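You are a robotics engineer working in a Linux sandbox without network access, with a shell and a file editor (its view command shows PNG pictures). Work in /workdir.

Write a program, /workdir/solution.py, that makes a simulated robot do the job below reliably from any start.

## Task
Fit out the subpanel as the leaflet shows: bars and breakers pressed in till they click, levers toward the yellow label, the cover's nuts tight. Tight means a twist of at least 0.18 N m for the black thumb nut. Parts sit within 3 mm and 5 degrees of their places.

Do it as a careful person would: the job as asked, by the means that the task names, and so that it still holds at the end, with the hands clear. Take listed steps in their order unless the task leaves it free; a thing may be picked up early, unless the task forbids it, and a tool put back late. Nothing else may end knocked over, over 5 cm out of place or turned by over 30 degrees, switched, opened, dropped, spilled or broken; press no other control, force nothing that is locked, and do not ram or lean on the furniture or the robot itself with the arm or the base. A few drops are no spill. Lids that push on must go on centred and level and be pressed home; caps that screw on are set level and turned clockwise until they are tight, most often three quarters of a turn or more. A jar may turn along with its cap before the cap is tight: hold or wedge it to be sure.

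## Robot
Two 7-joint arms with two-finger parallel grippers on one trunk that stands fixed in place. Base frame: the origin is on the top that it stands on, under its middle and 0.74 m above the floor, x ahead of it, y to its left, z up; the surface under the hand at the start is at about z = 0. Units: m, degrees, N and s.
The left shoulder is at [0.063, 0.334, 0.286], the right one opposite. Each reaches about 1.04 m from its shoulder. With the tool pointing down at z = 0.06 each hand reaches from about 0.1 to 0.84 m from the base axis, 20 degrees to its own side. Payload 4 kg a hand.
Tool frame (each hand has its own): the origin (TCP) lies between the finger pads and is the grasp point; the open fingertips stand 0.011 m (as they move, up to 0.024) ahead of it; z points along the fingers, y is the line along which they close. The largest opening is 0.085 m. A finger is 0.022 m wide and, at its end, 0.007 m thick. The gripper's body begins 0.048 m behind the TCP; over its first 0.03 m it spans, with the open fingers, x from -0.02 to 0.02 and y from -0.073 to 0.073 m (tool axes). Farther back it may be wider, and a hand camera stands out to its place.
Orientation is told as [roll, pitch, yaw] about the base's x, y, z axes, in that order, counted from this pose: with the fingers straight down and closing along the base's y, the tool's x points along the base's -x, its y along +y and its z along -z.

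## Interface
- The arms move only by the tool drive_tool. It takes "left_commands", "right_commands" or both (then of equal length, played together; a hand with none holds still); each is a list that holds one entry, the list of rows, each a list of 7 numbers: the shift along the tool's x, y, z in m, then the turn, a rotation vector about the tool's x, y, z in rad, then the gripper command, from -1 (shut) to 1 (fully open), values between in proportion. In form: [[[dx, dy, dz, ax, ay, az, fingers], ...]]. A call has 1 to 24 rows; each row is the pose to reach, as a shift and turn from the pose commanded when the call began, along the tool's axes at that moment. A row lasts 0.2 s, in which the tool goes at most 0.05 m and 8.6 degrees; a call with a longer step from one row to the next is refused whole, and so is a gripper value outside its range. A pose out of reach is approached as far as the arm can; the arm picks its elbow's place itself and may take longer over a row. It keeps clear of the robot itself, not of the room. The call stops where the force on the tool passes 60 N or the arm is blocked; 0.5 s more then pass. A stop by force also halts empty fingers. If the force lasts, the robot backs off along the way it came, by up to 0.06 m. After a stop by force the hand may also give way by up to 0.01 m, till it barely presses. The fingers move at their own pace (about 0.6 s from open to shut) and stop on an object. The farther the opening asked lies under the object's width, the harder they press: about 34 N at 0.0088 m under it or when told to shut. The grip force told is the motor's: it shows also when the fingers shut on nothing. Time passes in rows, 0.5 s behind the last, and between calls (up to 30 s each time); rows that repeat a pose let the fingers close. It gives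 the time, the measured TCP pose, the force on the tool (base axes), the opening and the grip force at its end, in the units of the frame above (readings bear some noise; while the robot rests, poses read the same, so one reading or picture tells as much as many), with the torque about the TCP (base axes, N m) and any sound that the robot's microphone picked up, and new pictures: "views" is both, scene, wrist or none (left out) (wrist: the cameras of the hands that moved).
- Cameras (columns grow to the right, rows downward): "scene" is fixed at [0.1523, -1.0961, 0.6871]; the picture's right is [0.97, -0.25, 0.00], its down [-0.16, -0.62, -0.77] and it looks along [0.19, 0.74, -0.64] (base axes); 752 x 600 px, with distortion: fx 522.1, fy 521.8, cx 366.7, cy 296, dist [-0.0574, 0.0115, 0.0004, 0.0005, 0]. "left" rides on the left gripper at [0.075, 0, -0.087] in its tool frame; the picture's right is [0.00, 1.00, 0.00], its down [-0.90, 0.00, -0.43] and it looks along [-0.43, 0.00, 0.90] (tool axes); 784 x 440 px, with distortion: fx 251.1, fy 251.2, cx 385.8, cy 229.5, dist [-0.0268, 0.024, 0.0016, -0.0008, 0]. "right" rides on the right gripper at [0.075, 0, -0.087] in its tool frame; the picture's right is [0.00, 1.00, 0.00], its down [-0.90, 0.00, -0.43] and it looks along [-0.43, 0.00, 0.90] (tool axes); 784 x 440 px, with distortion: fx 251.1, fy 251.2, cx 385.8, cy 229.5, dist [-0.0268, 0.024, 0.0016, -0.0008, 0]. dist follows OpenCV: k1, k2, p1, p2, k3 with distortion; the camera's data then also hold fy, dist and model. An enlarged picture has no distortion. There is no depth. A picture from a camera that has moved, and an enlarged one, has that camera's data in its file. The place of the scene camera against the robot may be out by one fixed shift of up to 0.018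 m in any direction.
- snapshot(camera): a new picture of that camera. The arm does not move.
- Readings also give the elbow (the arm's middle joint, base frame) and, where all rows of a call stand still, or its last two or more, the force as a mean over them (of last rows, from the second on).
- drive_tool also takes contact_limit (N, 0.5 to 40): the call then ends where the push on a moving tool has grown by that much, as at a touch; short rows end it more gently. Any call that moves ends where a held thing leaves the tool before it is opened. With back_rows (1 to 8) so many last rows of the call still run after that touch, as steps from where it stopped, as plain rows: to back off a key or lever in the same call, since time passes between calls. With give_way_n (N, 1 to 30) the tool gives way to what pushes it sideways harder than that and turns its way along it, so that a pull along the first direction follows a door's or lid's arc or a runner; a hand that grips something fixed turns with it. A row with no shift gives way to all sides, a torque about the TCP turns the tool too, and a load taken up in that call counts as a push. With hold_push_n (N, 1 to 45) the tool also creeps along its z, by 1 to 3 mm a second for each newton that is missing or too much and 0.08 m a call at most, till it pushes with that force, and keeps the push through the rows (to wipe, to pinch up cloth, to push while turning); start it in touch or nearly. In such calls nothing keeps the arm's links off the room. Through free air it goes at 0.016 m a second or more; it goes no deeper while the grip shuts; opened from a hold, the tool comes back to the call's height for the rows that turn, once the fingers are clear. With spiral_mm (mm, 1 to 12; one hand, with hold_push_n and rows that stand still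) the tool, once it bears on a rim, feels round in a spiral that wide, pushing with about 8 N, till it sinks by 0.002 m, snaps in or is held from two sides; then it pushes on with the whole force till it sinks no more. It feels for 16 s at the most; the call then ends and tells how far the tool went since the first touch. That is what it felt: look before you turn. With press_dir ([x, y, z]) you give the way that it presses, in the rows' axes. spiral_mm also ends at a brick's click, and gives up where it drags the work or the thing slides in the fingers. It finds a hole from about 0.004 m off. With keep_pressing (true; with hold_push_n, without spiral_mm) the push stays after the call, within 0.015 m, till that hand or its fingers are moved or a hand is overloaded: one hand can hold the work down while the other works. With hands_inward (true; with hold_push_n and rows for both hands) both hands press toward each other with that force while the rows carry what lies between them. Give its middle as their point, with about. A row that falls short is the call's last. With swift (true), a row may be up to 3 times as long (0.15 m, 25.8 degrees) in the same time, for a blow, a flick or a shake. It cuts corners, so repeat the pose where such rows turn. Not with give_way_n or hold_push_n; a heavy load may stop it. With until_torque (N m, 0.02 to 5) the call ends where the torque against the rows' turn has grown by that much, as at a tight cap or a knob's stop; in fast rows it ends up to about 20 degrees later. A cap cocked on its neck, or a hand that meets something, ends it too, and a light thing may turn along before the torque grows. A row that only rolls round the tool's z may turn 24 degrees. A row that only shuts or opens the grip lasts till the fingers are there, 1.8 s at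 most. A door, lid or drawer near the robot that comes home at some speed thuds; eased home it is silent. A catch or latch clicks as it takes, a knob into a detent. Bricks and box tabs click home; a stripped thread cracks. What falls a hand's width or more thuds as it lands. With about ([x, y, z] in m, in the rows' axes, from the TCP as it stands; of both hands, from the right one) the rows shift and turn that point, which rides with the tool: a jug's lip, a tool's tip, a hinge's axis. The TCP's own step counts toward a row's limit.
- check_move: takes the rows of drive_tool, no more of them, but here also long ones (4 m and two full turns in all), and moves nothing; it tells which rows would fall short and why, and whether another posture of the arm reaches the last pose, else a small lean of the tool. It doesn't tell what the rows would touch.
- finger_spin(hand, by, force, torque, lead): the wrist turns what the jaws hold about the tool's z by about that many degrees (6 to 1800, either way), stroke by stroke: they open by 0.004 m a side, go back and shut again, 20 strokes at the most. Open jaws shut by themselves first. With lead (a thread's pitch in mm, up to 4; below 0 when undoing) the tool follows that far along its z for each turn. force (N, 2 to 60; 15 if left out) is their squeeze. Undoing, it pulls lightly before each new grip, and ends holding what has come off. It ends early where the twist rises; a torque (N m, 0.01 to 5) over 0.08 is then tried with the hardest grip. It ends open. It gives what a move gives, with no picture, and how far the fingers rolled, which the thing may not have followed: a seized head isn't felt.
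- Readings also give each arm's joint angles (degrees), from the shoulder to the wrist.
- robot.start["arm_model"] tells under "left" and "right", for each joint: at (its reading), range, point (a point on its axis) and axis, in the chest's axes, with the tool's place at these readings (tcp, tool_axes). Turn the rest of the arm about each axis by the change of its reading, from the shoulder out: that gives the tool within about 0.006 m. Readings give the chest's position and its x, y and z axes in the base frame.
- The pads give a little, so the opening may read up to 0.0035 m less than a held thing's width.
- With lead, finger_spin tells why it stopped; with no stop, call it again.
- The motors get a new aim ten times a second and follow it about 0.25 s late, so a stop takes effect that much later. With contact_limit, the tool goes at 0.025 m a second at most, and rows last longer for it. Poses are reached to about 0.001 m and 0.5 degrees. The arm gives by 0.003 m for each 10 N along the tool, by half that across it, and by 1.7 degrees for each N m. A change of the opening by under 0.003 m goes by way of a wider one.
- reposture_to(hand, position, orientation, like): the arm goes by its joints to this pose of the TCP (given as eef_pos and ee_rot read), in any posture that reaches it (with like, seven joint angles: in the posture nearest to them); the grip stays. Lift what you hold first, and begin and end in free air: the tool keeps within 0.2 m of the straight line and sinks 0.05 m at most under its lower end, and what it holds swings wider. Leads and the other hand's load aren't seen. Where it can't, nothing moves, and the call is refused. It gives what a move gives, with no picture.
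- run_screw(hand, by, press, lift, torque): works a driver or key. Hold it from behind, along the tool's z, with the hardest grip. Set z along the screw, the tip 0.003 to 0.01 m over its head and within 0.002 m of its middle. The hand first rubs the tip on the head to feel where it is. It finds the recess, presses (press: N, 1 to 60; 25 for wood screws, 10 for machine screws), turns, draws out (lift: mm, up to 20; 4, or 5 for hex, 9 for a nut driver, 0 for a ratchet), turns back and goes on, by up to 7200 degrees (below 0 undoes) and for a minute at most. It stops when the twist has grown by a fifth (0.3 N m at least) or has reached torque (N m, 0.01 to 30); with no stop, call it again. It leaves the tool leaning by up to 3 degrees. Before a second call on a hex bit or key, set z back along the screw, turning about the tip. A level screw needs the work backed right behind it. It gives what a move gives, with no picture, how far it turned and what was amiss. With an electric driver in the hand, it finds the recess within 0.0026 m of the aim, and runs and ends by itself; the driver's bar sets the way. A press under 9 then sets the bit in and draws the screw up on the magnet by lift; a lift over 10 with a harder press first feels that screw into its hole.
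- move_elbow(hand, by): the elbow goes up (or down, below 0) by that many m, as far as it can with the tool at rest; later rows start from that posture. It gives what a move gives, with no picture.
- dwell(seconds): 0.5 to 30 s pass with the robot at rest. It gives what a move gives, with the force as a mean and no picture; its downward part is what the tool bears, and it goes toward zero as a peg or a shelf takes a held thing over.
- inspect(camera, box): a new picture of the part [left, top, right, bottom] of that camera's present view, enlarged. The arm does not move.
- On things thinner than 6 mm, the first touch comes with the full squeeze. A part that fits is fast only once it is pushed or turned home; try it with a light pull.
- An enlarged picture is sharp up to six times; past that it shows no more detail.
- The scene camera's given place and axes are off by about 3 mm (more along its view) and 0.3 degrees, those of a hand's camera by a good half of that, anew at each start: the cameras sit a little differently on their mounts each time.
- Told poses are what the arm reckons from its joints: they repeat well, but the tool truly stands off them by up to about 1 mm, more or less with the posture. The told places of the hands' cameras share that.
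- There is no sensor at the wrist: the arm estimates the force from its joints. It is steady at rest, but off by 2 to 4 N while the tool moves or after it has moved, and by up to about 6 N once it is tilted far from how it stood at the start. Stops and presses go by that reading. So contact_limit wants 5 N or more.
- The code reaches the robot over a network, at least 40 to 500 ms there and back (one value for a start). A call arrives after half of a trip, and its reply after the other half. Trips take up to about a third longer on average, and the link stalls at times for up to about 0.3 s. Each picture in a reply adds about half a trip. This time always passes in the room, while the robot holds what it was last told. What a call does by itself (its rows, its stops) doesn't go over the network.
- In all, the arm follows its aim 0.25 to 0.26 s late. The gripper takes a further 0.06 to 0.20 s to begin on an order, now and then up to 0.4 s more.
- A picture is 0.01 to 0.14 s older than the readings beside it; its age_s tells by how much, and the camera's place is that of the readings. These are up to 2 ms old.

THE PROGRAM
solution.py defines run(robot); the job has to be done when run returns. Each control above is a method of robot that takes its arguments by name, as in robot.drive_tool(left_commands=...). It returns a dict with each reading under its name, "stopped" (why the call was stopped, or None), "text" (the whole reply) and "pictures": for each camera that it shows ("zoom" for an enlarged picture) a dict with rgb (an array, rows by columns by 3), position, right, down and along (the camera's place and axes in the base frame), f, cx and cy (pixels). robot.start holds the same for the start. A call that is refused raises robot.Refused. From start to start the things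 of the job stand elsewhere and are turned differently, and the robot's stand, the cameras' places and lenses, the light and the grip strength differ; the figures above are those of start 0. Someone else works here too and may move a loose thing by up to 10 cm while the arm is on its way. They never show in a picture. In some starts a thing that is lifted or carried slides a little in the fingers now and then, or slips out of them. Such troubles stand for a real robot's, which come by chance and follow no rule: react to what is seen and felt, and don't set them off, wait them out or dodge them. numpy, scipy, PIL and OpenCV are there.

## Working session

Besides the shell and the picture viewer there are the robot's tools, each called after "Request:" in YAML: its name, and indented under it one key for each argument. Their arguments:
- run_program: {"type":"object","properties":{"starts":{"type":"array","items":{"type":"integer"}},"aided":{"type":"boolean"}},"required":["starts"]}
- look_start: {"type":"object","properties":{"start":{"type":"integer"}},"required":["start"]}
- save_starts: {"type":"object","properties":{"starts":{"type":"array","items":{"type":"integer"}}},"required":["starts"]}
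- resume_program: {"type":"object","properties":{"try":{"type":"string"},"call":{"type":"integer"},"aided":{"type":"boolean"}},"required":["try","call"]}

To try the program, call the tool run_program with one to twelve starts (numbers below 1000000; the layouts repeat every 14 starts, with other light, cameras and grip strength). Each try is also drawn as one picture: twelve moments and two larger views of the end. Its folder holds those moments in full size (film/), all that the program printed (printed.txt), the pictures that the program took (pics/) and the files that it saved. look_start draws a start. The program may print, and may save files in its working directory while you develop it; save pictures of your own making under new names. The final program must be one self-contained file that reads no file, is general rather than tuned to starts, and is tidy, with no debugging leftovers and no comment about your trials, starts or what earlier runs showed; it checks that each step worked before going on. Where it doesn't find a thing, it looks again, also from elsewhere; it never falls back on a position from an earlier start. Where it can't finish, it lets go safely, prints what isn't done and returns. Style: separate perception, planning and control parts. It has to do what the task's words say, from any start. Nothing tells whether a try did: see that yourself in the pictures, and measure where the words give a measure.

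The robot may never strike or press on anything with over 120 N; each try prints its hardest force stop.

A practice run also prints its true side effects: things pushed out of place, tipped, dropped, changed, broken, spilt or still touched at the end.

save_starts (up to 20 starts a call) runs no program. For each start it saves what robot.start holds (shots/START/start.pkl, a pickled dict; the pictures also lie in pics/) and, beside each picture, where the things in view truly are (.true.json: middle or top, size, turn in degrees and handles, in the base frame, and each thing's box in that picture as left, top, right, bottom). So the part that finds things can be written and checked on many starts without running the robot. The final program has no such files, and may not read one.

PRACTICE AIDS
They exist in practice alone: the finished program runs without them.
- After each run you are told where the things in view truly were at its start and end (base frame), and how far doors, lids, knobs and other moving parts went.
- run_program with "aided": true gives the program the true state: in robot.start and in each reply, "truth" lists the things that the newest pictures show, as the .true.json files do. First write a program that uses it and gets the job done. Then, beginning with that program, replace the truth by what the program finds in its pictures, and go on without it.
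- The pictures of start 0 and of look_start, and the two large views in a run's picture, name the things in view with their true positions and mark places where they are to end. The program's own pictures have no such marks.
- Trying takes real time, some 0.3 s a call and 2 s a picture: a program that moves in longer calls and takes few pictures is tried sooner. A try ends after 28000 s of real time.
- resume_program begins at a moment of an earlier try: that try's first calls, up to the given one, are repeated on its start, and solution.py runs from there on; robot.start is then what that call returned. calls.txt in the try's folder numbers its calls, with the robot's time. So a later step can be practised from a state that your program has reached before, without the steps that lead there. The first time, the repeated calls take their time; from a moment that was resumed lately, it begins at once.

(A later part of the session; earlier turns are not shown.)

```bash
cd /workdir; cat src/00_head.py src/10_shape.py src/15_models.py src/17_kinds.py
```

```text
"""Fit out the subpanel: bars, breakers, grommets, cover and thumb nuts, in the leaflet's order.

The file has five parts: geometry and the models of the things, perception, planning, control, and the job itself.
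Poses are 4 x 4 matrices in the base frame, lengths are in metres (the models' tables are in millimetres).
"""
import collections
import contextlib
import functools
import itertools
import math
import re

import cv2
import numpy as np
from scipy.spatial.distance import cdist
from scipy.spatial.transform import Rotation

MM = 0.001
UP = np.array([0.0, 0.0, 1.0])
TOOL_DOWN = np.diag([-1.0, 1.0, -1.0])


class Trouble(Exception):
    """A step did not work out."""


# ======================================================================================================================
# Geometry
# ======================================================================================================================

def frame(position=(0, 0, 0), axes=None):
    pose = np.eye(4)
    pose[:3, 3] = position
    if axes is not None:
        pose[:3, :3] = axes
    return pose


def shift(x=0.0, y=0.0, z=0.0):
    return frame((x, y, z))


def rotation(vector):
    return cv2.Rodrigues(np.asarray(vector, float))[0]


def rotation_vector(axes):
    return Rotation.from_matrix(axes).as_rotvec()


def turn(axis, degrees):
    return frame(axes=rotation(np.eye(3)['xyz'.index(axis)] * math.radians(degrees)))


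def standing(x, y, z, yaw):
    return shift(x, y, z) @ turn('z', yaw)


def inverse(pose):
    axes = pose[:3, :3].T
    return frame(-axes @ pose[:3, 3], axes)


def carry(pose, points):
    return np.asarray(points) @ pose[:3, :3].T + pose[:3, 3]


def nudged(pose, twist, pivot):
    """The pose moved by (x, y, z) and turned by a rotation vector, both in the pivot's frame."""
    return pivot @ frame(twist[:3], rotation(twist[3:])) @ inverse(pivot) @ pose


def pointing_down(x, y, z, yaw):
    return standing(x, y, z, yaw) @ frame(axes=TOOL_DOWN)


def yaw_of(pose):
    return math.degrees(math.atan2(pose[1, 0], pose[0, 0]))


def tilt_of(pose):
    return math.degrees(math.acos(np.clip(pose[2, 2], -1, 1)))


def distance(a, b):
    return float(np.linalg.norm(a[:3, 3] - b[:3, 3]))


def angle_between(a, b):
    return math.degrees(np.linalg.norm(rotation_vector(a[:3, :3].T @ b[:3, :3])))


def unit(vectors):
    return vectors / np.maximum(np.linalg.norm(vectors, axis=-1, keepdims=True), 1e-12)


def blend(a, b, share):
    spin = rotation_vector(a[:3, :3].T @ b[:3, :3])
    return frame(a[:3, 3] + share * (b[:3, 3] - a[:3, 3]), a[:3, :3] @ rotation(share * spin))


# ======================================================================================================================
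# Models of the things
# ======================================================================================================================

COLOURS = {
    'table': (215, 160, 100), 'hand': (30, 27, 24), 'black': (40, 38, 35), 'grey': (125, 118, 108),
    'rim': (195, 182, 168), 'plate': (210, 198, 185), 'board': (190, 120, 60), 'copper': (245, 150, 65),
    'red': (195, 35, 28), 'yellow': (235, 180, 35), 'blue': (45, 90, 180), 'green': (50, 145, 55),
    'white': (238, 230, 212), 'steel': (205, 195, 182), 'brass': (225, 175, 60), 'pale': (205, 208, 215), 'shade': (132, 128, 122)}
MATERIALS = list(COLOURS)
PALETTE = np.array(list(COLOURS.values()), float)
TABLE, HAND = MATERIALS.index('table'), MATERIALS.index('hand')


def box(material, x, y, z):
    """A box; each side is a (from, to) pair or a width about the middle, in millimetres."""
    spans = [sorted(s) if np.ndim(s) else (-s / 2, s / 2) for s in (x, y, z)]
    return MATERIALS.index(material), False, np.array(spans, float).T * MM


def drum(material, x, y, diameter, z):
    """An upright cylinder."""
    r = diameter / 2
    return MATERIALS.index(material), True, np.array([(x - r, x + r), (y - r, y + r), z], float).T * MM


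class Shape:
    """A rigid thing made of boxes and upright cylinders, with points spread along its edges."""

    def __init__(self, solids, spacing=3.0):
        self.solids, self.spacing = solids, spacing
        self.material = np.array([s[0] for s in solids])
        self.round = np.array([s[1] for s in solids])
        self.low, self.high = (np.array([s[2][i] for s in solids]) for i in (0, 1))
        self.middle = (self.low.min(0) + self.high.max(0)) / 2
        self.size = self.high.max(0) - self.low.min(0)
        self.radius = np.linalg.norm(self.size) / 2
        self.corners = self.middle + self.size * np.array(list(itertools.product((-0.5, 0.5), repeat=3)))
        self.counts = np.maximum(np.round((self.high - self.low) / (spacing * MM)), 1).astype(int)
        points, tangents = [], []
        for low, high, is_round, count in zip(self.low, self.high, self.round, self.counts):
            if is_round:
                angle = np.linspace(0, 2 * np.pi, max(10, 3 * count[0]), endpoint=False)
                ring = np.stack([np.cos(angle), np.sin(angle), 0 * angle], 1)
                for z in (low[2], high[2]):
                    points.append(np.r_[(low + high)[:2] / 2, z] + ring * (high - low)[0] / 2)
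                    tangents.append(np.cross(UP, ring))
                continue
            for axis, a, b in itertools.product(range(3), (low, high), (low, high)):
                edge = np.empty((count[axis], 3))
                edge[:, axis] = low[axis] + (high - low)[axis] * (np.arange(count[axis]) + 0.5) / count[axis]
                edge[:, (axis + 1) % 3], edge[:, (axis + 2) % 3] = a[(axis + 1) % 3], b[(axis + 2) % 3]
                if (high - low)[axis] > 1.5 * MM:
                    points.append(edge)
                    tangents.append(np.tile(np.eye(3)[axis], (count[axis], 1)))
        self.points, self.tangents = np.vstack(points), np.vstack(tangents)

    def joined(self, other, offset):
        """This shape with another one fixed to it."""
        return Shape(self.solids + [(*solid[:2], solid[2] + offset) for solid in other.solids], self.spacing)

    def edges(self, eye):
        """Edge points and their directions, with the cylinders' outlines as seen from the eye."""
        points, tangents = [self.points], [self.tangents]
        for low, high, count in zip(self.low[self.round], self.high[self.round], self.counts[self.round]):
            centre, radius = (low + high)[:2] / 2, (high - low)[0] / 2
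            away = eye[:2] - centre
            spread = math.acos(min(1.0, radius / max(np.linalg.norm(away), 1e-9)))
            z = low[2] + (high - low)[2] * (np.arange(count[2]) + 0.5) / count[2]
            for angle in math.atan2(away[1], away[0]) + np.array([-spread, spread]):
                x, y = centre + radius * np.array([math.cos(angle), math.sin(angle)])
                points.append(np.stack([x + 0 * z, y + 0 * z, z], 1))
                tangents.append(np.tile(UP, (len(z), 1)))
        return np.vstack(points), np.vstack(tangents)

    def cast(self, eye, rays):
        """For unit rays from the eye: how far each goes before it meets the shape, and the material there."""
        depth, material = np.full(len(rays), np.inf), np.full(len(rays), TABLE)
        to_middle = self.middle - eye
        close = np.flatnonzero(np.linalg.norm(np.cross(rays, to_middle), axis=1) < self.radius)
        if not len(close):
            return depth, material
        rays = np.where(np.abs(rays[close]) < 1e-9, 1e-9, rays[close])
        enter, leave = -np.inf, np.inf
        for axis in range(3):
            a = (self.low[:, axis] - eye[axis])[None] / rays[:, axis, None]
            b = (self.high[:, axis] - eye[axis])[None] / rays[:, axis, None]
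            enter, leave = np.maximum(enter, np.minimum(a, b)), np.minimum(leave, np.maximum(a, b))
        if self.round.any():
            offset = eye[:2] - (self.low + self.high)[self.round, :2] / 2
            radius = (self.high - self.low)[self.round, 0] / 2
            a, b = (rays[:, :2] ** 2).sum(1)[:, None], rays[:, :2] @ offset.T
            square = b * b - a * ((offset ** 2).sum(1) - radius ** 2)
            root = np.sqrt(np.maximum(square, 0))
            enter[:, self.round] = np.where(square > 0, np.maximum(enter[:, self.round], (-b - root) / a), np.inf)
            leave[:, self.round] = np.minimum(leave[:, self.round], (-b + root) / a)
        enter = np.where((enter < leave) & (enter > 0), enter, np.inf)
        first = enter.argmin(1)
        depth[close] = enter[np.arange(len(rays)), first]
        material[close] = np.where(np.isfinite(depth[close]), self.material[first], TABLE)
        return depth, material

    def gap(self, points):
        """Distance from each point to the shape; below zero inside."""
        off = np.abs(points[:, None] - (self.low + self.high) / 2)
        half = (self.high - self.low) / 2
        over = off - half
        radial = np.linalg.norm(off[:, self.round, :2], axis=2) - half[self.round, 0]
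        over[:, self.round, 0], over[:, self.round, 1] = radial, np.minimum(radial, 0)
        return (np.linalg.norm(np.maximum(over, 0), axis=2) + np.minimum(over.max(2), 0)).min(1)


# The housing's frame: x along the row of slots, left to right as seen from the yellow label, which is on the -y wall.
SLOT_PITCH, RIM_HEIGHT, STUD_TOP = 25.4, 71.0, 87.0
STUDS = ((-134.2, -74.0), (134.2, 74.0))


def housing_shape():
    solids = [box('board', 340, 224, (0, 20)), box('grey', 309, 193, (20, 24)), box('black', 211.5, 76, (24, 29.3))]
    for side, (x, y) in zip((-1, 1), STUDS):
        ends = (side * 155.1, side * 151.1)
        for material, wall, notch in (('grey', (20, 70.7), (20, 44.1)), ('rim', (70.7, RIM_HEIGHT), (44.1, 44.4))):
            solids += [box(material, 310.2, (side * 97.1, side * 93.1), wall), box(material, ends, 31, notch),
                       box(material, ends, (15.5, 93.1), wall), box(material, ends, (-93.1, -15.5), wall)]
        solids += [drum('grey', x, y, 18.2, (24, 70.7)), drum('rim', x, y, 18.2, (70.7, RIM_HEIGHT)),
                   drum('steel', x, y, 6, (RIM_HEIGHT, STUD_TOP - 1)),
                   box('black', 211.5, (side * 38, side * 43.1), (24, 38)),
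                   box('black', 117.3, (side * 55.45, side * 76.75), (24, 33.8))]
    for i in range(9):
        x = (i - 4) * SLOT_PITCH
        solids.append(box('black', (x - 0.8, x + 0.8), 76, (29.3, 36)))
    for i in range(8):
        x, y = (i - 3.5) * SLOT_PITCH, 10 * (-1) ** i
        solids.append(box('copper', (x - 7, x + 7), (y - 14.3, y + 14.3), (29.3, 29.55)))
    return Shape(solids, 5)


def cover_shape():
    solids = []
    for side, (x, y) in zip((-1, 1), STUDS):
        solids += [box('plate', 310, (side * 26.2, side * 97), (0, 3)), box('plate', (side * 103.5, side * 155), 52.4, (0, 3)),
                   box('black', 69, (side * 55.5, side * 66.5), (3, 21)), drum('black', x, y, 7.6, (2.9, 3.05))]
    return Shape(solids, 4)


def breaker_shape(colour, poles=1):
    """The lever is toward -y."""
    extra = (poles - 1) * SLOT_PITCH
    solids = [box('black', 22.6 + extra, 74.6, (0, 9)), box('black', 24.5 + extra, 75, (9, 40)),
              box(colour, 24.3 + extra, 49.8, (40, 55)), box('white', 19.2, (4.5, 19.7), (55, 55.1)),
              box('black', 12.2 + extra, (-16.7, -9.7), (55, 65))]
    solids += [drum('brass', (i - (poles - 1) / 2) * SLOT_PITCH, -31.4, 7.1, (40, 40.5)) for i in range(poles)]
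    return Shape(solids, 2.5)


def bar_shape(base, strip, screws, sides=None):
    solids = [drum(screws, (i - 3.5) * 12.1, 0, 5.6, (23.2, 24)) for i in range(8)]
    for material, length, width, low, high in ((base, 110, 14, 0, 14.5), (strip, 98.3, 8.4, 14.5, 23.2)):
        if sides:
            solids.append(box(sides, length, width, (low, high - 0.1)))
        solids.append(box(material, length, width, (high - 0.1 if sides else low, high)))
    return Shape(solids, np.array([3, 0.7, 1.5]))


def grommet_shape():
    cheeks = [box('black', (side * 2.55, side * 7.6), 40.2, (0, 30)) for side in (-1, 1)]
    rings = [box('black', (side * 7.6, side * 8.3), 16, (8, 22)) for side in (-1, 1)]
    return Shape(cheeks + rings + [box('black', 5.1, 30, (4.5, 30))], 1.5)


def nut_shape():
    return Shape([drum('black', 0, 0, 26.1, (7.5, 21)), drum('brass', 0, 0, 12, (0, 7.5))], 1.5)


def leaflet_shape():
    """The card, with its origin in the middle of the lower edge and y up its slope."""
    return Shape([box('white', 420, (0, 328), (-2, 0))], 12)


def leaflet_pose(x, y, yaw):
    return standing(x, y, 0, yaw) @ turn('x', 54)


HOUSING, LEAFLET = housing_shape(), leaflet_shape()

# The gripper, in the tool's frame.
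FULL_OPENING = 0.0853
CAMERA_ON_TOOL = frame((0.075, 0, -0.087), Rotation.from_matrix([[0, -0.903, -0.429], [1, 0, 0], [0, -0.429, 0.903]]).as_matrix())


def fingertip(opening):
    """How far the fingertips stand ahead of the TCP."""
    return (math.sqrt(57.5 ** 2 - (37 - (FULL_OPENING - opening) / MM / 2) ** 2) - 33) * MM


@functools.cache
def gripper_shape(opening_mm, camera=True, pad=0.0):
    """The gripper at an opening; `pad` makes it thicker all round."""
    inner, tip = opening_mm / 2, fingertip(opening_mm * MM) / MM

    def part(width, y, z):
        return box('hand', width + 2 * pad, (min(y) - pad, max(y) + pad), (min(z) - pad, max(z) + pad))

    solids = [part(30, (-22, 22), (-60, -45)), part(30, (-40, 40), (-95, -60)), drum('hand', 0, 0, 76, (-160, -95))]
    for s in (-1, 1):
        solids += [part(22, (s * inner, s * (inner + 7)), (tip - 37.5, tip)),
                   part(16, (s * (inner + 7), s * (inner + 12.5)), (tip - 38, tip - 6)),
                   part(27, (s * inner, s * (inner + 18)), (tip - 42, tip - 37.5)),
                   part(30, (s * inner, s * (inner + 31)), (tip - 54, tip - 42))]
        for share in (0.2, 0.5, 0.8):
            y, z = inner + 7 + share * (6 - inner), tip - 45 + share * (-33 - tip)
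            solids.append(part(39, (s * (y - 9), s * (y + 9)), (z - 9, z + 9)))
            y, z = inner + 25 + share * (33 - inner), tip - 50 + share * (-28 - tip)
            solids.append(part(16, (s * (y - 9), s * (y + 9)), (z - 9, z + 9)))
    if camera:
        solids += [box('hand', (63, 94), 32, (-113, -77)), box('hand', (-55, -30), 30, (-118, -77)),
                   box('hand', (30, 79), 96, (-172, -126))]
    return Shape(solids, 7)



# A grip closes along the thing's y turned by `yaw`, on faces `width` apart; the fingertips pass `centre` by `bite`.
Grip = collections.namedtuple('Grip', 'centre yaw width bite')


class Kind:
    """What is known of a sort of part beforehand. Lengths are given in millimetres.

    `mark` is the colour that gives it away and `patches` are where that shows. `grips` serve for fitting it and
    `spare_grips` for moving it about. `tumbles` are the turns from upright in which it can lie, `turns` those in which
    it fits its seat. It begins to engage `lead_in` over its seat, and is lowered that far `aside` of its neighbour.
    """

    def __init__(self, name, shape, mark, patches, grips, spare_grips=(), tumbles=(), turns=(0, 180), clicks=False,
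                 lead_in=0, aside=0, thread=0):
        self.name, self.shape, self.mark, self.turns, self.clicks = name, shape, mark, turns, clicks
        self.patches, self.lead_in, self.aside, self.thread = np.array(patches) * MM, lead_in * MM, aside * MM, thread * MM
        self.grips, self.spare_grips = ([Grip(np.array(c) * MM, yaw, w * MM, b * MM) for c, yaw, w, b in group]
                                        for group in (grips, spare_grips))
        self.rests = []
        for pose in [np.eye(4), *(turn(axis, degrees) for axis, degrees in tumbles)]:
            middle = carry(pose, shape.middle)
            self.rests.append(shift(-middle[0], -middle[1], -carry(pose, shape.points)[:, 2].min()) @ pose)


def breaker_kind(colour, poles=1):
    across = 24.5 + (poles - 1) * SLOT_PITCH
    return Kind(f'{colour} breaker', breaker_shape(colour, poles), colour, [(0, -3, 50)], [((0, 0, 48), 0, 49.8, 7)],
                [((0, 0, 42), 90, across, 10), ((0, 0, 22), 90, across, 8), ((0, 0, 22), 0, 75, 8)],
                [('y', 90), ('y', -90), ('x', 90), ('x', -90)], turns=(0,), clicks=True, lead_in=9, aside=1.5)


def bar_kind(name, patches, *materials):
    return Kind(name, bar_shape(*materials), materials[0], [(x, 0, 14) for x in patches], [((0, 0, 19), 0, 8.4, 2.5)],
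                [((x, 0, 9), 0, 14, 4) for x in (0, -30, 30)], [('x', 90), ('x', -90)], clicks=True, lead_in=5)


RED, YELLOW, BLUE, DOUBLE = breaker_kind('red'), breaker_kind('yellow'), breaker_kind('blue'), breaker_kind('green', 2)
GROUND_BAR = bar_kind('green bar', (-50, 0, 50), 'green', 'copper', 'steel')
NEUTRAL_BAR = bar_kind('white bar', (0,), 'pale', 'pale', 'shade', 'shade')
GROMMET = Kind('grommet', grommet_shape(), 'black', [(0, 0, 15)], [((0, 0, 22), 90, 15, 6.5)], [((0, 0, 17), 0, 40, 6)],
               [('y', 90), ('x', 90), ('x', 180)], lead_in=31)
NUT = Kind('thumb nut', nut_shape(), 'black', [(0, 0, 14)], [((0, 0, 14), yaw, 26, 3) for yaw in range(0, 180, 15)], (),
           [('y', 51), ('y', 90), ('y', 180)], turns=range(0, 360, 30), lead_in=13, thread=6)
COVER = Kind('cover', cover_shape(), 'plate', [(0, 0, 3)], [((0, y, 12), 0, 11, 6) for y in (-61, 61)], lead_in=24)
THREAD_PITCH = 1 * MM

# The leaflet's steps: each part with its seat in the housing's frame (millimetres).
ROW = (RED, YELLOW, BLUE, RED, BLUE, YELLOW)
STEPS = [(GROUND_BAR, (0, -66.1, 32)), (NEUTRAL_BAR, (0, 66.1, 32)), (DOUBLE, (-3 * SLOT_PITCH, 0, 30)),
         *((kind, ((i - 1.5) * SLOT_PITCH, 0, 30)) for i, kind in enumerate(ROW)),
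         (GROMMET, (-153.1, 0, 41)), (GROMMET, (153.1, 0, 41)), (COVER, (0, 0, 71.8)),
         *((NUT, (x, y, 75)) for x, y in STUDS)]


class Thing:
    """Something on the table, where it was last seen."""

    def __init__(self, shape, pose, kind=None, score=0.0):
        self.shape, self.pose, self.kind, self.score = shape, pose, kind, score

    @property
    def middle(self):
        return carry(self.pose, self.shape.middle)

    @property
    def corners(self):
        return carry(self.pose, self.shape.corners)

    @property
    def level(self):
        return carry(self.pose, self.shape.points)[:, 2].min()


class Table:
    """All that has been seen. Until the leaflet is found, a slope across the whole table stands in for it."""

    def __init__(self):
        self.housing, self.parts, self.span, self.room = None, [], (-0.9, 0.9), np.empty((0, 3))
        self.leaflet = Thing(Shape([box('white', 2000, (0, 328), (-2, 0))], 50), leaflet_pose(0.48, 0, -90))

    def holds(self, point):
        return 0.02 < point[0] < 0.64 and self.span[0] < point[1] < self.span[1]

    def things(self, without=()):
        return [t for t in (self.housing, self.leaflet, *self.parts) if t is not None and t not in without]

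    def bodies(self, without=()):
        return [(t.shape, t.pose) for t in self.things(without)]
```

```bash
cd /workdir; cat src/40_kin.py src/45_plan.py
```

```text
# ======================================================================================================================
# Planning: the arms' kinematics
# ======================================================================================================================

class Chain:
    """One arm's joints, from the model that the robot tells at its start. Angles are in radians."""

    WRIST_TO_TCP = 0.31
    MARGINS = np.radians([6, 6, 6, 0, 6, 6, 6])

    def __init__(self, start, side):
        model = start['arm_model'][side]
        chest = frame(start['chest position'], np.array(start['chest axes']).T)
        self.zero = np.radians(model['at'])
        self.low, self.high = np.radians(model['range']).T + np.array([self.MARGINS, -self.MARGINS])
        self.low[3], self.high[3] = self.low[3] + math.radians(8), self.high[3] - math.radians(1)
        self.points, self.axes = carry(chest, model['point']), unit(np.array(model['axis']) @ chest[:3, :3].T)
        self.tool = chest @ frame(model['tcp'], Rotation.from_matrix(np.array(model['tool_axes']).T).as_matrix())
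        self.cross = np.array([np.cross(np.eye(3), axis) for axis in self.axes])
        self.foot = self.points[0, :2]

    def forward(self, joints):
        """The tool's pose, and a point on each joint's axis with that axis."""
        change = (joints - self.zero)[:, None, None]
        turns = np.eye(3) + np.sin(change) * self.cross + (1 - np.cos(change)) * (self.cross @ self.cross)
        axes, offset = np.eye(3), np.zeros(3)
        points, directions = np.empty((7, 3)), np.empty((7, 3))
        for i in range(7):
            points[i], directions[i] = axes @ self.points[i] + offset, axes @ self.axes[i]
            axes = axes @ turns[i]
            offset = points[i] - axes @ self.points[i]
        return frame(offset, axes) @ self.tool, points, directions

    def swing(self, joints):
        """The first joint's angle that points the arm at where its wrist is in this posture."""
        x, y = self.forward(joints)[1][5, :2] - self.foot
        return math.atan2(y, x) * np.sign(self.axes[0, 2])

    def solve(self, pose, near=None, leeway=0.0):
        """Joint angles for a tool pose with the elbow straight up, or None. A leeway (m) loosens the joints' limits."""
        wrist = pose[:3, 3] - self.WRIST_TO_TCP * pose[:3, 2] - self.points[1]
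        if not 0.22 - leeway < np.linalg.norm(wrist) < 0.75 + leeway:
            return None
        if near is None:
            joints = np.radians([0.0, 25, 0, 90, 0, 65, 0])
            joints[0] = math.atan2(wrist[1], wrist[0]) * np.sign(self.axes[0, 2])
            tool, _, directions = self.forward(joints)
            spin = tool[:3, :3].T @ pose[:3, :3]
            joints[6] = math.atan2(spin[1, 0] - spin[0, 1], spin[0, 0] + spin[1, 1]) * np.sign(directions[6] @ tool[:3, 2])
        else:
            joints = near.copy()
        free = [0, 1, 3, 4, 5, 6]
        for _ in range(25):
            tool, points, directions = self.forward(joints)
            error = np.r_[pose[:3, 3] - tool[:3, 3], 0.3 * cv2.Rodrigues(pose[:3, :3] @ tool[:3, :3].T)[0][:, 0]]
            if np.abs(error).max() < 0.3 * MM:
                if near is None:
                    joints = (joints + np.pi) % (2 * np.pi) - np.pi
                return joints if (np.minimum(joints - self.low, self.high - joints) > -2 * leeway).all() else None
            slopes = np.vstack([np.cross(directions, tool[:3, 3] - points).T, 0.3 * directions.T])[:, free]
            step = slopes.T @ np.linalg.solve(slopes @ slopes.T + 1e-4 * np.eye(6), error)
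            joints[free] += step / max(1, np.abs(step).max() / 0.5)
        return None

    def links(self, joints):
        """Balls that cover the column, upper arm, forearm and wrist: their centres, radii, and which link each is of."""
        tool, points, _ = self.forward(joints)
        corners = [np.r_[self.foot, 0.02], points[1], points[3], points[5], tool[:3, 3] - 0.15 * tool[:3, 2]]
        centres = np.vstack([np.linspace(a, b, 12) for a, b in itertools.pairwise(corners)])
        return centres, np.repeat([0.047, 0.055, 0.048, 0.043], 12), np.repeat(range(4), 12)



# ======================================================================================================================
# Planning: room, routes and grips
# ======================================================================================================================

TRAVEL_HEIGHT = 0.13
SLACK, RELEASE, LEEWAY = 12 * MM, 8 * MM, 6 * MM
# The mast between the arms, as balls: its foot, its bracket and its pole.
MAST = (np.vstack([(0, 0, 0.02), np.linspace((-0.06, 0, 0.08), (0.045, 0, 0.08), 6), np.linspace((0, 0, 0.1), (-0.12, 0, 0.8), 30)]),
        np.repeat([0.052, 0.03, 0.024], [1, 6, 30]))

# A part's pose in the tool's frame, its width between the pads, and a cost that is 0 for a hold fit for fitting it.
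Hold = collections.namedtuple('Hold', 'pose width cost')
# The posture from which a hand can come straight down to a pose, and a cost for how tight it is there.
Access = collections.namedtuple('Access', 'joints cost')
# One trip of a part: to a `seat` in the housing's frame, or else to a `place` on the table.
Transfer = collections.namedtuple('Transfer', 'cost arm part hold seat place')
Pick = collections.namedtuple('Pick', 'cost arm hold joints')
View = collections.namedtuple('View', 'arm joints yaw offset')


def cheapest(options):
    return min(options, key=lambda option: option.cost, default=None)


def travel(postures):
    """About how many seconds the arm needs to pass through the postures."""
    return sum(0.8 + math.degrees(np.abs(b - a).max()) / 20 for a, b in itertools.pairwise(postures))


def yaw_gap(a, b):
    return abs((a - b + 180) % 360 - 180)


@functools.cache
def holds_of(kind):
    """The ways to hold a part, with the tool leaning to any degree about the line along which the fingers close."""
    holds = []
    for (number, grip), lean, less in itertools.product(enumerate(kind.grips + kind.spare_grips),
                                                        np.arange(-135, 136, 7.5), (0, 2.5, 5, 7.5, 10)):
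        corner = 9 * min(abs(math.sin(math.radians(lean))), abs(math.cos(math.radians(lean))))
        if grip.bite / MM - less + corner < 0:
            continue
        tool = frame(grip.centre) @ turn('z', grip.yaw) @ turn('y', lean) @ frame(axes=TOOL_DOWN)
        tool = tool @ shift(z=grip.bite - less * MM - fingertip(grip.width))
        for flipped in (tool, tool @ turn('z', 180)):
            points = hand_points(flipped, grip.width + 2 * MM)
            if kind.shape.gap(points[np.linalg.norm(points - kind.shape.middle, axis=1) < kind.shape.radius + 0.02]).min() > 0:
                holds.append(Hold(inverse(flipped), grip.width, abs(lean) / 5 + less + (number >= len(kind.grips))))
    return sorted(holds, key=lambda hold: hold.cost)


def from_above(pose, hold):
    """Whether the hand comes from above, with its fingers side by side, to hold a part that is so posed."""
    up = hold.pose[:3, :3] @ pose[2, :3]
    return up[2] < -0.56 and abs(up[1]) < 0.2


def ball_gap(points, centres, radii):
    """Each point's distance from the nearest ball."""
    return (cdist(points, centres) - radii).min(1)


def hand_points(tool, opening, load=None):
    """Points on the gripper, and on the load (a shape and its pose in the tool's frame)."""
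    points = gripper_shape(round(opening / MM)).points
    return carry(tool, points if load is None else np.vstack([points, carry(load[1], load[0].points)]))


def raised(tool, opening, load=None):
    """The pose straight above at which the hand and its load pass over everything."""
    return shift(z=max(0.0, TRAVEL_HEIGHT - hand_points(tool, opening, load)[:, 2].min())) @ tool


class Planner:
    """Finds postures, routes and grips that keep clear of the things and of the robot itself.

    A margin is the room that is left beyond what is wanted; it is below zero where things come too close.
    """

    def __init__(self, table, arms):
        self.table, self.arms, self.failed_grasps = table, arms, []
        self.parking = {arm: arm.chain.solve(pointing_down(0.17, arm.outward * 0.67, 0.30, -60 * arm.outward)) for arm in arms}

    def other(self, arm):
        return self.arms[1 - self.arms.index(arm)]

    def gaps(self, points, without=()):
        """Each point's distance from the table and the things, as far as it is under 6 cm."""
        gaps = np.minimum(points[:, 2], 0.06)
        for shape, pose in self.table.bodies(without):
            local = carry(inverse(pose), points)
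            near = (np.abs(local - shape.middle) < shape.size / 2 + 0.06).all(1)
            if near.any():
                gaps[near] = np.minimum(gaps[near], shape.gap(local[near]))
        return gaps

    def arm_margin(self, arm, joints, points, other_joints, without=()):
        """The margin of the links and the given points of the hand to the robot, and of the links to the things."""
        centres, radii, link = arm.chain.links(joints)
        other = self.other(arm).chain
        hand = carry(other.forward(other_joints)[0], [(0, 0, -0.02), (0, 0, -0.09), (0.06, 0, -0.12)])
        balls = [np.concatenate(v) for v in zip(other.links(other_joints), (hand, np.full(3, 0.075)), MAST)]
        moving = link > 0
        return min(ball_gap(points[::3], *balls).min() - 0.015,
                   ball_gap(points[::3], centres[link < 2], radii[link < 2]).min() - 0.012,
                   (ball_gap(centres[moving], *balls) - radii[moving]).min() - 0.015,
                   (self.gaps(centres[moving], without) - radii[moving]).min() + 0.01)

    def travel_margin(self, arm, joints, opening, load=None, other_joints=None):
        """The margin of a posture that the arm passes through on its travels."""
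        points = hand_points(arm.chain.forward(joints)[0], opening, load)
        return min(points[:, 2].min() - (TRAVEL_HEIGHT - 0.015), self.gaps(points[::3]).min() - 0.015,
                   self.arm_margin(arm, joints, points, self.other(arm).joints if other_joints is None else other_joints))

    def route(self, arm, goal, load=None):
        """Postures that lead from the present one to the goal, each within a short swing of the one before."""
        def drawn_in(swing, roll, height):
            joints = arm.chain.solve(pointing_down(*arm.chain.foot + (0.33, 0), height, 0) @ turn('z', 180))
            return np.r_[arm.chain.swing(swing), joints[1:6], roll[6]]

        def margin(joints):
            return self.travel_margin(arm, joints, arm.width, load)

        def keeps(postures, least):
            return all(margin(a + share * (b - a)) > least for a, b in itertools.pairwise(postures)
                       for share in np.linspace(0, 1, 2 + int(np.abs(b - a).max() / 0.08))[1:])

        start, ways = arm.joints, [[]]
        for height in (0.25, 0.36):
            first, last = drawn_in(start, start, height), drawn_in(goal, goal, height)
            ways += [[(first + last) / 2], [first], [last], [first, last],
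                     [first, drawn_in(start, goal, height), last], [first, drawn_in(goal, start, height), last]]
        backed = [self.backed_off(arm, joints) for joints in (start, goal)]
        ways += [[*before, *way, *after] for way in ways for before, after in (([backed[0]], []), ([], [backed[1]]), ([backed[0]], [backed[1]]))]
        ways.sort(key=lambda way: travel([start, *way, goal]))
        at_ends = min(0, margin(start), margin(goal))
        for least, way in itertools.product((at_ends - 2 * MM, at_ends - 8 * MM), ways):
            if keeps([start, *way, goal], least):
                return [p for a, b in itertools.pairwise([start, *way, goal])
                        for p in np.linspace(a, b, 2 + int(abs(arm.chain.swing(b) - arm.chain.swing(a)) / 1.2))[1:]]
        raise Trouble(f'the {arm.side} arm has no free way')

    @staticmethod
    def backed_off(arm, joints):
        """A posture near this one with the hand higher and farther from the robot."""
        tool = arm.chain.forward(joints)[0]
        inward = unit(np.r_[arm.chain.foot - tool[:2, 3], 0]) * (np.linalg.norm(arm.chain.foot - tool[:2, 3]) > 0.5)
        posture = arm.chain.solve(frame((0.08, 0, 0.04) + 0.08 * inward) @ tool, joints)
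        return joints if posture is None else posture

    def start_cost(self, arm, joints):
        """About how long it takes to clear the other arm away and bring this one into a posture."""
        other = self.other(arm)
        return travel([arm.joints, joints]) + (0 if self.is_parked(other) else travel([other.joints, self.parking[other]]) + 5)

    def is_parked(self, arm):
        return distance(arm.pose, arm.chain.forward(self.parking[arm])[0]) < 0.02

    def views(self, arms, point, offsets, height):
        """Postures from which a hand's camera looks down on a point that lies one of the offsets ahead of it."""
        for arm, yaw, offset in itertools.product(arms, range(0, 360, 15), offsets):
            tool = standing(*point[:2], height, yaw) @ pointing_down(CAMERA_ON_TOOL[0, 3] - offset, 0, 0, 0)
            joints = arm.chain.solve(tool)
            if joints is not None and self.travel_margin(arm, joints, FULL_OPENING, None, self.parking[self.other(arm)]) > 0.01:
                yield View(arm, joints, yaw, offset)

    def search_view(self, point, earlier):
        """A view of the point, from another side than the earlier ones."""
        def cost(view):
            novelty = min([90, *(yaw_gap(view.yaw, v.yaw) for v in earlier)])
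            return self.start_cost(view.arm, view.joints) + 100 * view.offset - novelty / 3
        return min(self.views(self.arms, point, (0.07, 0.17), 0.26), key=cost, default=None)

    def housing_views(self, arm):
        """Three views of the housing from far apart, if possible facing its long walls."""
        housing = self.table.housing.pose

        def merit(views):
            apart = min(yaw_gap(a.yaw, b.yaw) for a, b in itertools.combinations(views, 2))
            walls = sum(any(v.offset > 0.15 and yaw_gap(v.yaw, yaw_of(housing) + side) < 25 for v in views) for side in (90, -90))
            return min(apart, 80) + 40 * walls - travel([arm.joints, *(v.joints for v in views)])

        views = sorted(self.views([arm], housing[:3, 3], (0.1, 0.2), 0.24), key=lambda v: v.joints[6])
        triples = [*itertools.combinations(views, 3), *itertools.combinations(views[::-1], 3)]
        if not triples:
            raise Trouble(f'the {arm.side} hand cannot look at the housing')
        return max(triples, key=merit)

    def access(self, arm, pose, hold, part, opening, leeway=0.0):
        """How the arm gets down to the part in this hold, were the part at this pose; None if it cannot.

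        With a leeway, a plan that was made before is kept although the margins have shrunk a little.
        """
        tool, load, without = pose @ inverse(hold.pose), (part.shape, hold.pose), [part]
        points = hand_points(tool, min(opening, FULL_OPENING))
        over_floor = points[:, 2].min() - min(carry(pose, part.shape.points)[:, 2].min(), 4 * MM)
        if over_floor < 1.5 * MM - leeway / 8 or (joints := arm.chain.solve(tool, leeway=leeway)) is None:
            return None
        gap = min(self.gaps(points, without).min() if points[:, 2].min() > 0 else 0, over_floor)
        if gap < 1.2 * MM - leeway / 8 - 2 * MM * (points[:, 2].min() <= 0):
            return None
        top, margin, at_limit = raised(tool, opening, load), np.inf, np.inf
        for share in (0, 0.5, 1):
            tool_there = blend(tool, top, share)
            if (joints := arm.chain.solve(tool_there, joints, leeway)) is None:
                return None
            points_there = hand_points(tool_there, opening, load)
            margin = min(margin, self.arm_margin(arm, joints, points_there, self.parking[self.other(arm)], without))
            at_limit = min(at_limit, np.degrees(np.minimum(joints - arm.chain.low, arm.chain.high - joints)).min())
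            if margin < -leeway:
                return None
        cost = 1.5 * max(0, 6 - gap / MM) + 0.5 * max(0, 14 - points[:, 2].min() / MM)
        cost += 0.5 * max(0, 10 - at_limit) + max(0, 12 - margin / MM)
        cost += 25 * sum(distance(tool, t) < 0.006 and angle_between(tool, t) < 20 for t in self.failed_grasps)
        return Access(joints, cost)

    def fitting(self, part, pose, seat, puts):
        """The best trip straight into the seat for a part at this pose, or None. `puts` remembers the ways into the seat."""
        transfers = []
        for arm, hold in itertools.product(self.arms, [hold for hold in holds_of(part.kind) if hold.cost == 0 and tilt_of(pose) < 15]):
            seats = []
            for turned in (seat @ turn('z', degrees) for degrees in part.kind.turns):
                key = arm, (np.round(turned @ inverse(hold.pose), 3) + 0.0).tobytes()
                if key not in puts:
                    puts[key] = self.access(arm, self.table.housing.pose @ turned, hold, part, hold.width + RELEASE)
                if puts[key]:
                    seats.append((turned, puts[key]))
            if seats and (pick := self.access(arm, pose, hold, part, hold.width + SLACK)):
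                for turned, put in seats:
                    cost = self.start_cost(arm, pick.joints) + travel([pick.joints, put.joints]) + pick.cost + put.cost
                    cost += 2 * abs(put.joints[6]) * (part.kind is NUT) + 15 * (not arm.calibrated)
                    transfers.append(Transfer(cost, arm, part, hold, turned, None))
        return cheapest(transfers)

    def free_spots(self, part, seat):
        """Spots on the bare table, the handiest for this part and its seat first."""
        room = self.table.room[self.table.room[:, 2] > part.shape.size[:2].min() / 2 + 0.02]
        room = room[self.gaps(np.c_[room[:, :2], np.full(len(room), 0.07)], [part]) > 0.035]
        from_feet = cdist(room[:, :2], [arm.chain.foot for arm in self.arms]).min(1)
        goal = carry(self.table.housing.pose, seat[:3, 3])
        cost = np.linalg.norm(room[:, :2] - goal[:2], axis=1) + 0.5 * np.linalg.norm(room[:, :2] - part.middle[:2], axis=1)
        cost += 5 * np.maximum(0, 0.25 - from_feet) - 4 * np.minimum(room[:, 2], 0.07)
        spots = []
        for spot in room[np.argsort(cost), :2]:
            if all(np.linalg.norm(spot - other) > 0.05 for other in spots):
                spots.append(spot)
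        return spots[:25]

    def fits_on_table(self, part, pose):
        points = carry(pose, part.shape.points[::5])
        room = self.table.room[cdist(points[:, :2], self.table.room[:, :2]).argmin(1), 2]
        gaps = [shape.gap(carry(inverse(at), points)).min() for shape, at in self.table.bodies([part])]
        return room.min() > 0.014 and min(gaps) > 0.025

    def places(self, part, seat, rest):
        """Poses on the table in which the part can be laid, a list for each spot."""
        for spot in self.free_spots(part, seat):
            poses = [standing(*spot, 0, yaw) @ rest for yaw in range(0, 360, 30)]
            yield [pose for pose in poses if self.fits_on_table(part, pose)]

    def setting_down(self, part, picks, places, onward):
        """The best trip with one of the picks to one of the places. `onward` tells the cost of going on from a place."""
        transfers = []
        for poses in places:
            puts = [Transfer(pick.cost + travel([pick.joints, put.joints]) + put.cost, pick.arm, part, pick.hold, None, pose)
                    for pose, pick in itertools.product(poses, picks)
                    if (put := self.access(pick.arm, pose, pick.hold, part, pick.hold.width + RELEASE))]
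            options = {id(put.place): put for put in sorted(puts, key=lambda put: -put.cost)}
            for put in sorted(options.values(), key=lambda put: put.cost)[:6]:
                if following := onward(put.place):
                    transfers.append(put._replace(cost=put.cost + following.cost))
            if len(transfers) > 5:
                break
        return cheapest(transfers)

    def picks(self, part, pose, rest, count):
        """The best few ways to take up a part at this pose so that it can be laid down in the given rest."""
        picks = []
        for hold in holds_of(part.kind):
            if len(picks) >= count and 2 * hold.cost > sorted(pick.cost for pick in picks)[count - 1]:
                break
            laid = hand_points(rest @ inverse(hold.pose), hold.width + RELEASE) if from_above(pose, hold) and from_above(rest, hold) else None
            for arm in self.arms if laid is not None and laid[:, 2].min() > 1.5 * MM else ():
                if access := self.access(arm, pose, hold, part, hold.width + SLACK):
                    cost = 2 * hold.cost + access.cost + 0.5 * self.start_cost(arm, access.joints)
                    picks.append(Pick(cost, arm, hold, access.joints))
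        picks.sort(key=lambda pick: pick.cost)
        return picks[:count] + [pick for pick in picks[count:] if pick.arm is not picks[0].arm][:1]

    def relay(self, part, seat):
        """A trip to a better place on the table, for a part that lies too near an arm's foot, too far off or tumbled."""
        puts, rests = {}, part.kind.rests
        lying = max(rests, key=lambda rest: rest[2, :3] @ part.pose[2, :3] + 2 * rest[2, 2] * part.pose[2, 2] - rest[2, 2] ** 2)

        def onward(place):
            if tilt_of(place) < 15:
                return self.fitting(part, place, seat, puts)
            return cheapest(pick for rest in rests if tilt_of(rest) < tilt_of(place) - 30 for pick in self.picks(part, place, rest, 1))

        for rest in [rest for rest in rests if tilt_of(rest) < tilt_of(lying) - 30] + [lying]:
            picks = self.picks(part, part.pose, rest, 3)
            if picks and (transfer := self.setting_down(part, picks, self.places(part, seat, rest), onward)):
                return transfer
        return None

    def transfer(self, kind, seat):
        """The next trip that brings a part of this kind to the seat, or nearer to it."""
        parts, puts = sorted((part for part in self.table.parts if part.kind is kind), key=lambda part: tilt_of(part.pose)), {}
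        direct = cheapest(filter(None, (self.fitting(part, part.pose, seat, puts) for part in parts)))
        return direct or next(filter(None, (self.relay(part, seat) for part in parts)), None)

    def laying_aside(self, arm, part, hold, seat):
        """Where an arm can lay down the part that it holds, or None."""
        pick = Pick(0, arm, hold, arm.joints)
        for rest in part.kind.rests:
            if from_above(rest, hold) and (transfer := self.setting_down(part, [pick], self.places(part, seat, rest), lambda _: pick)):
                return transfer.place
        return None
```

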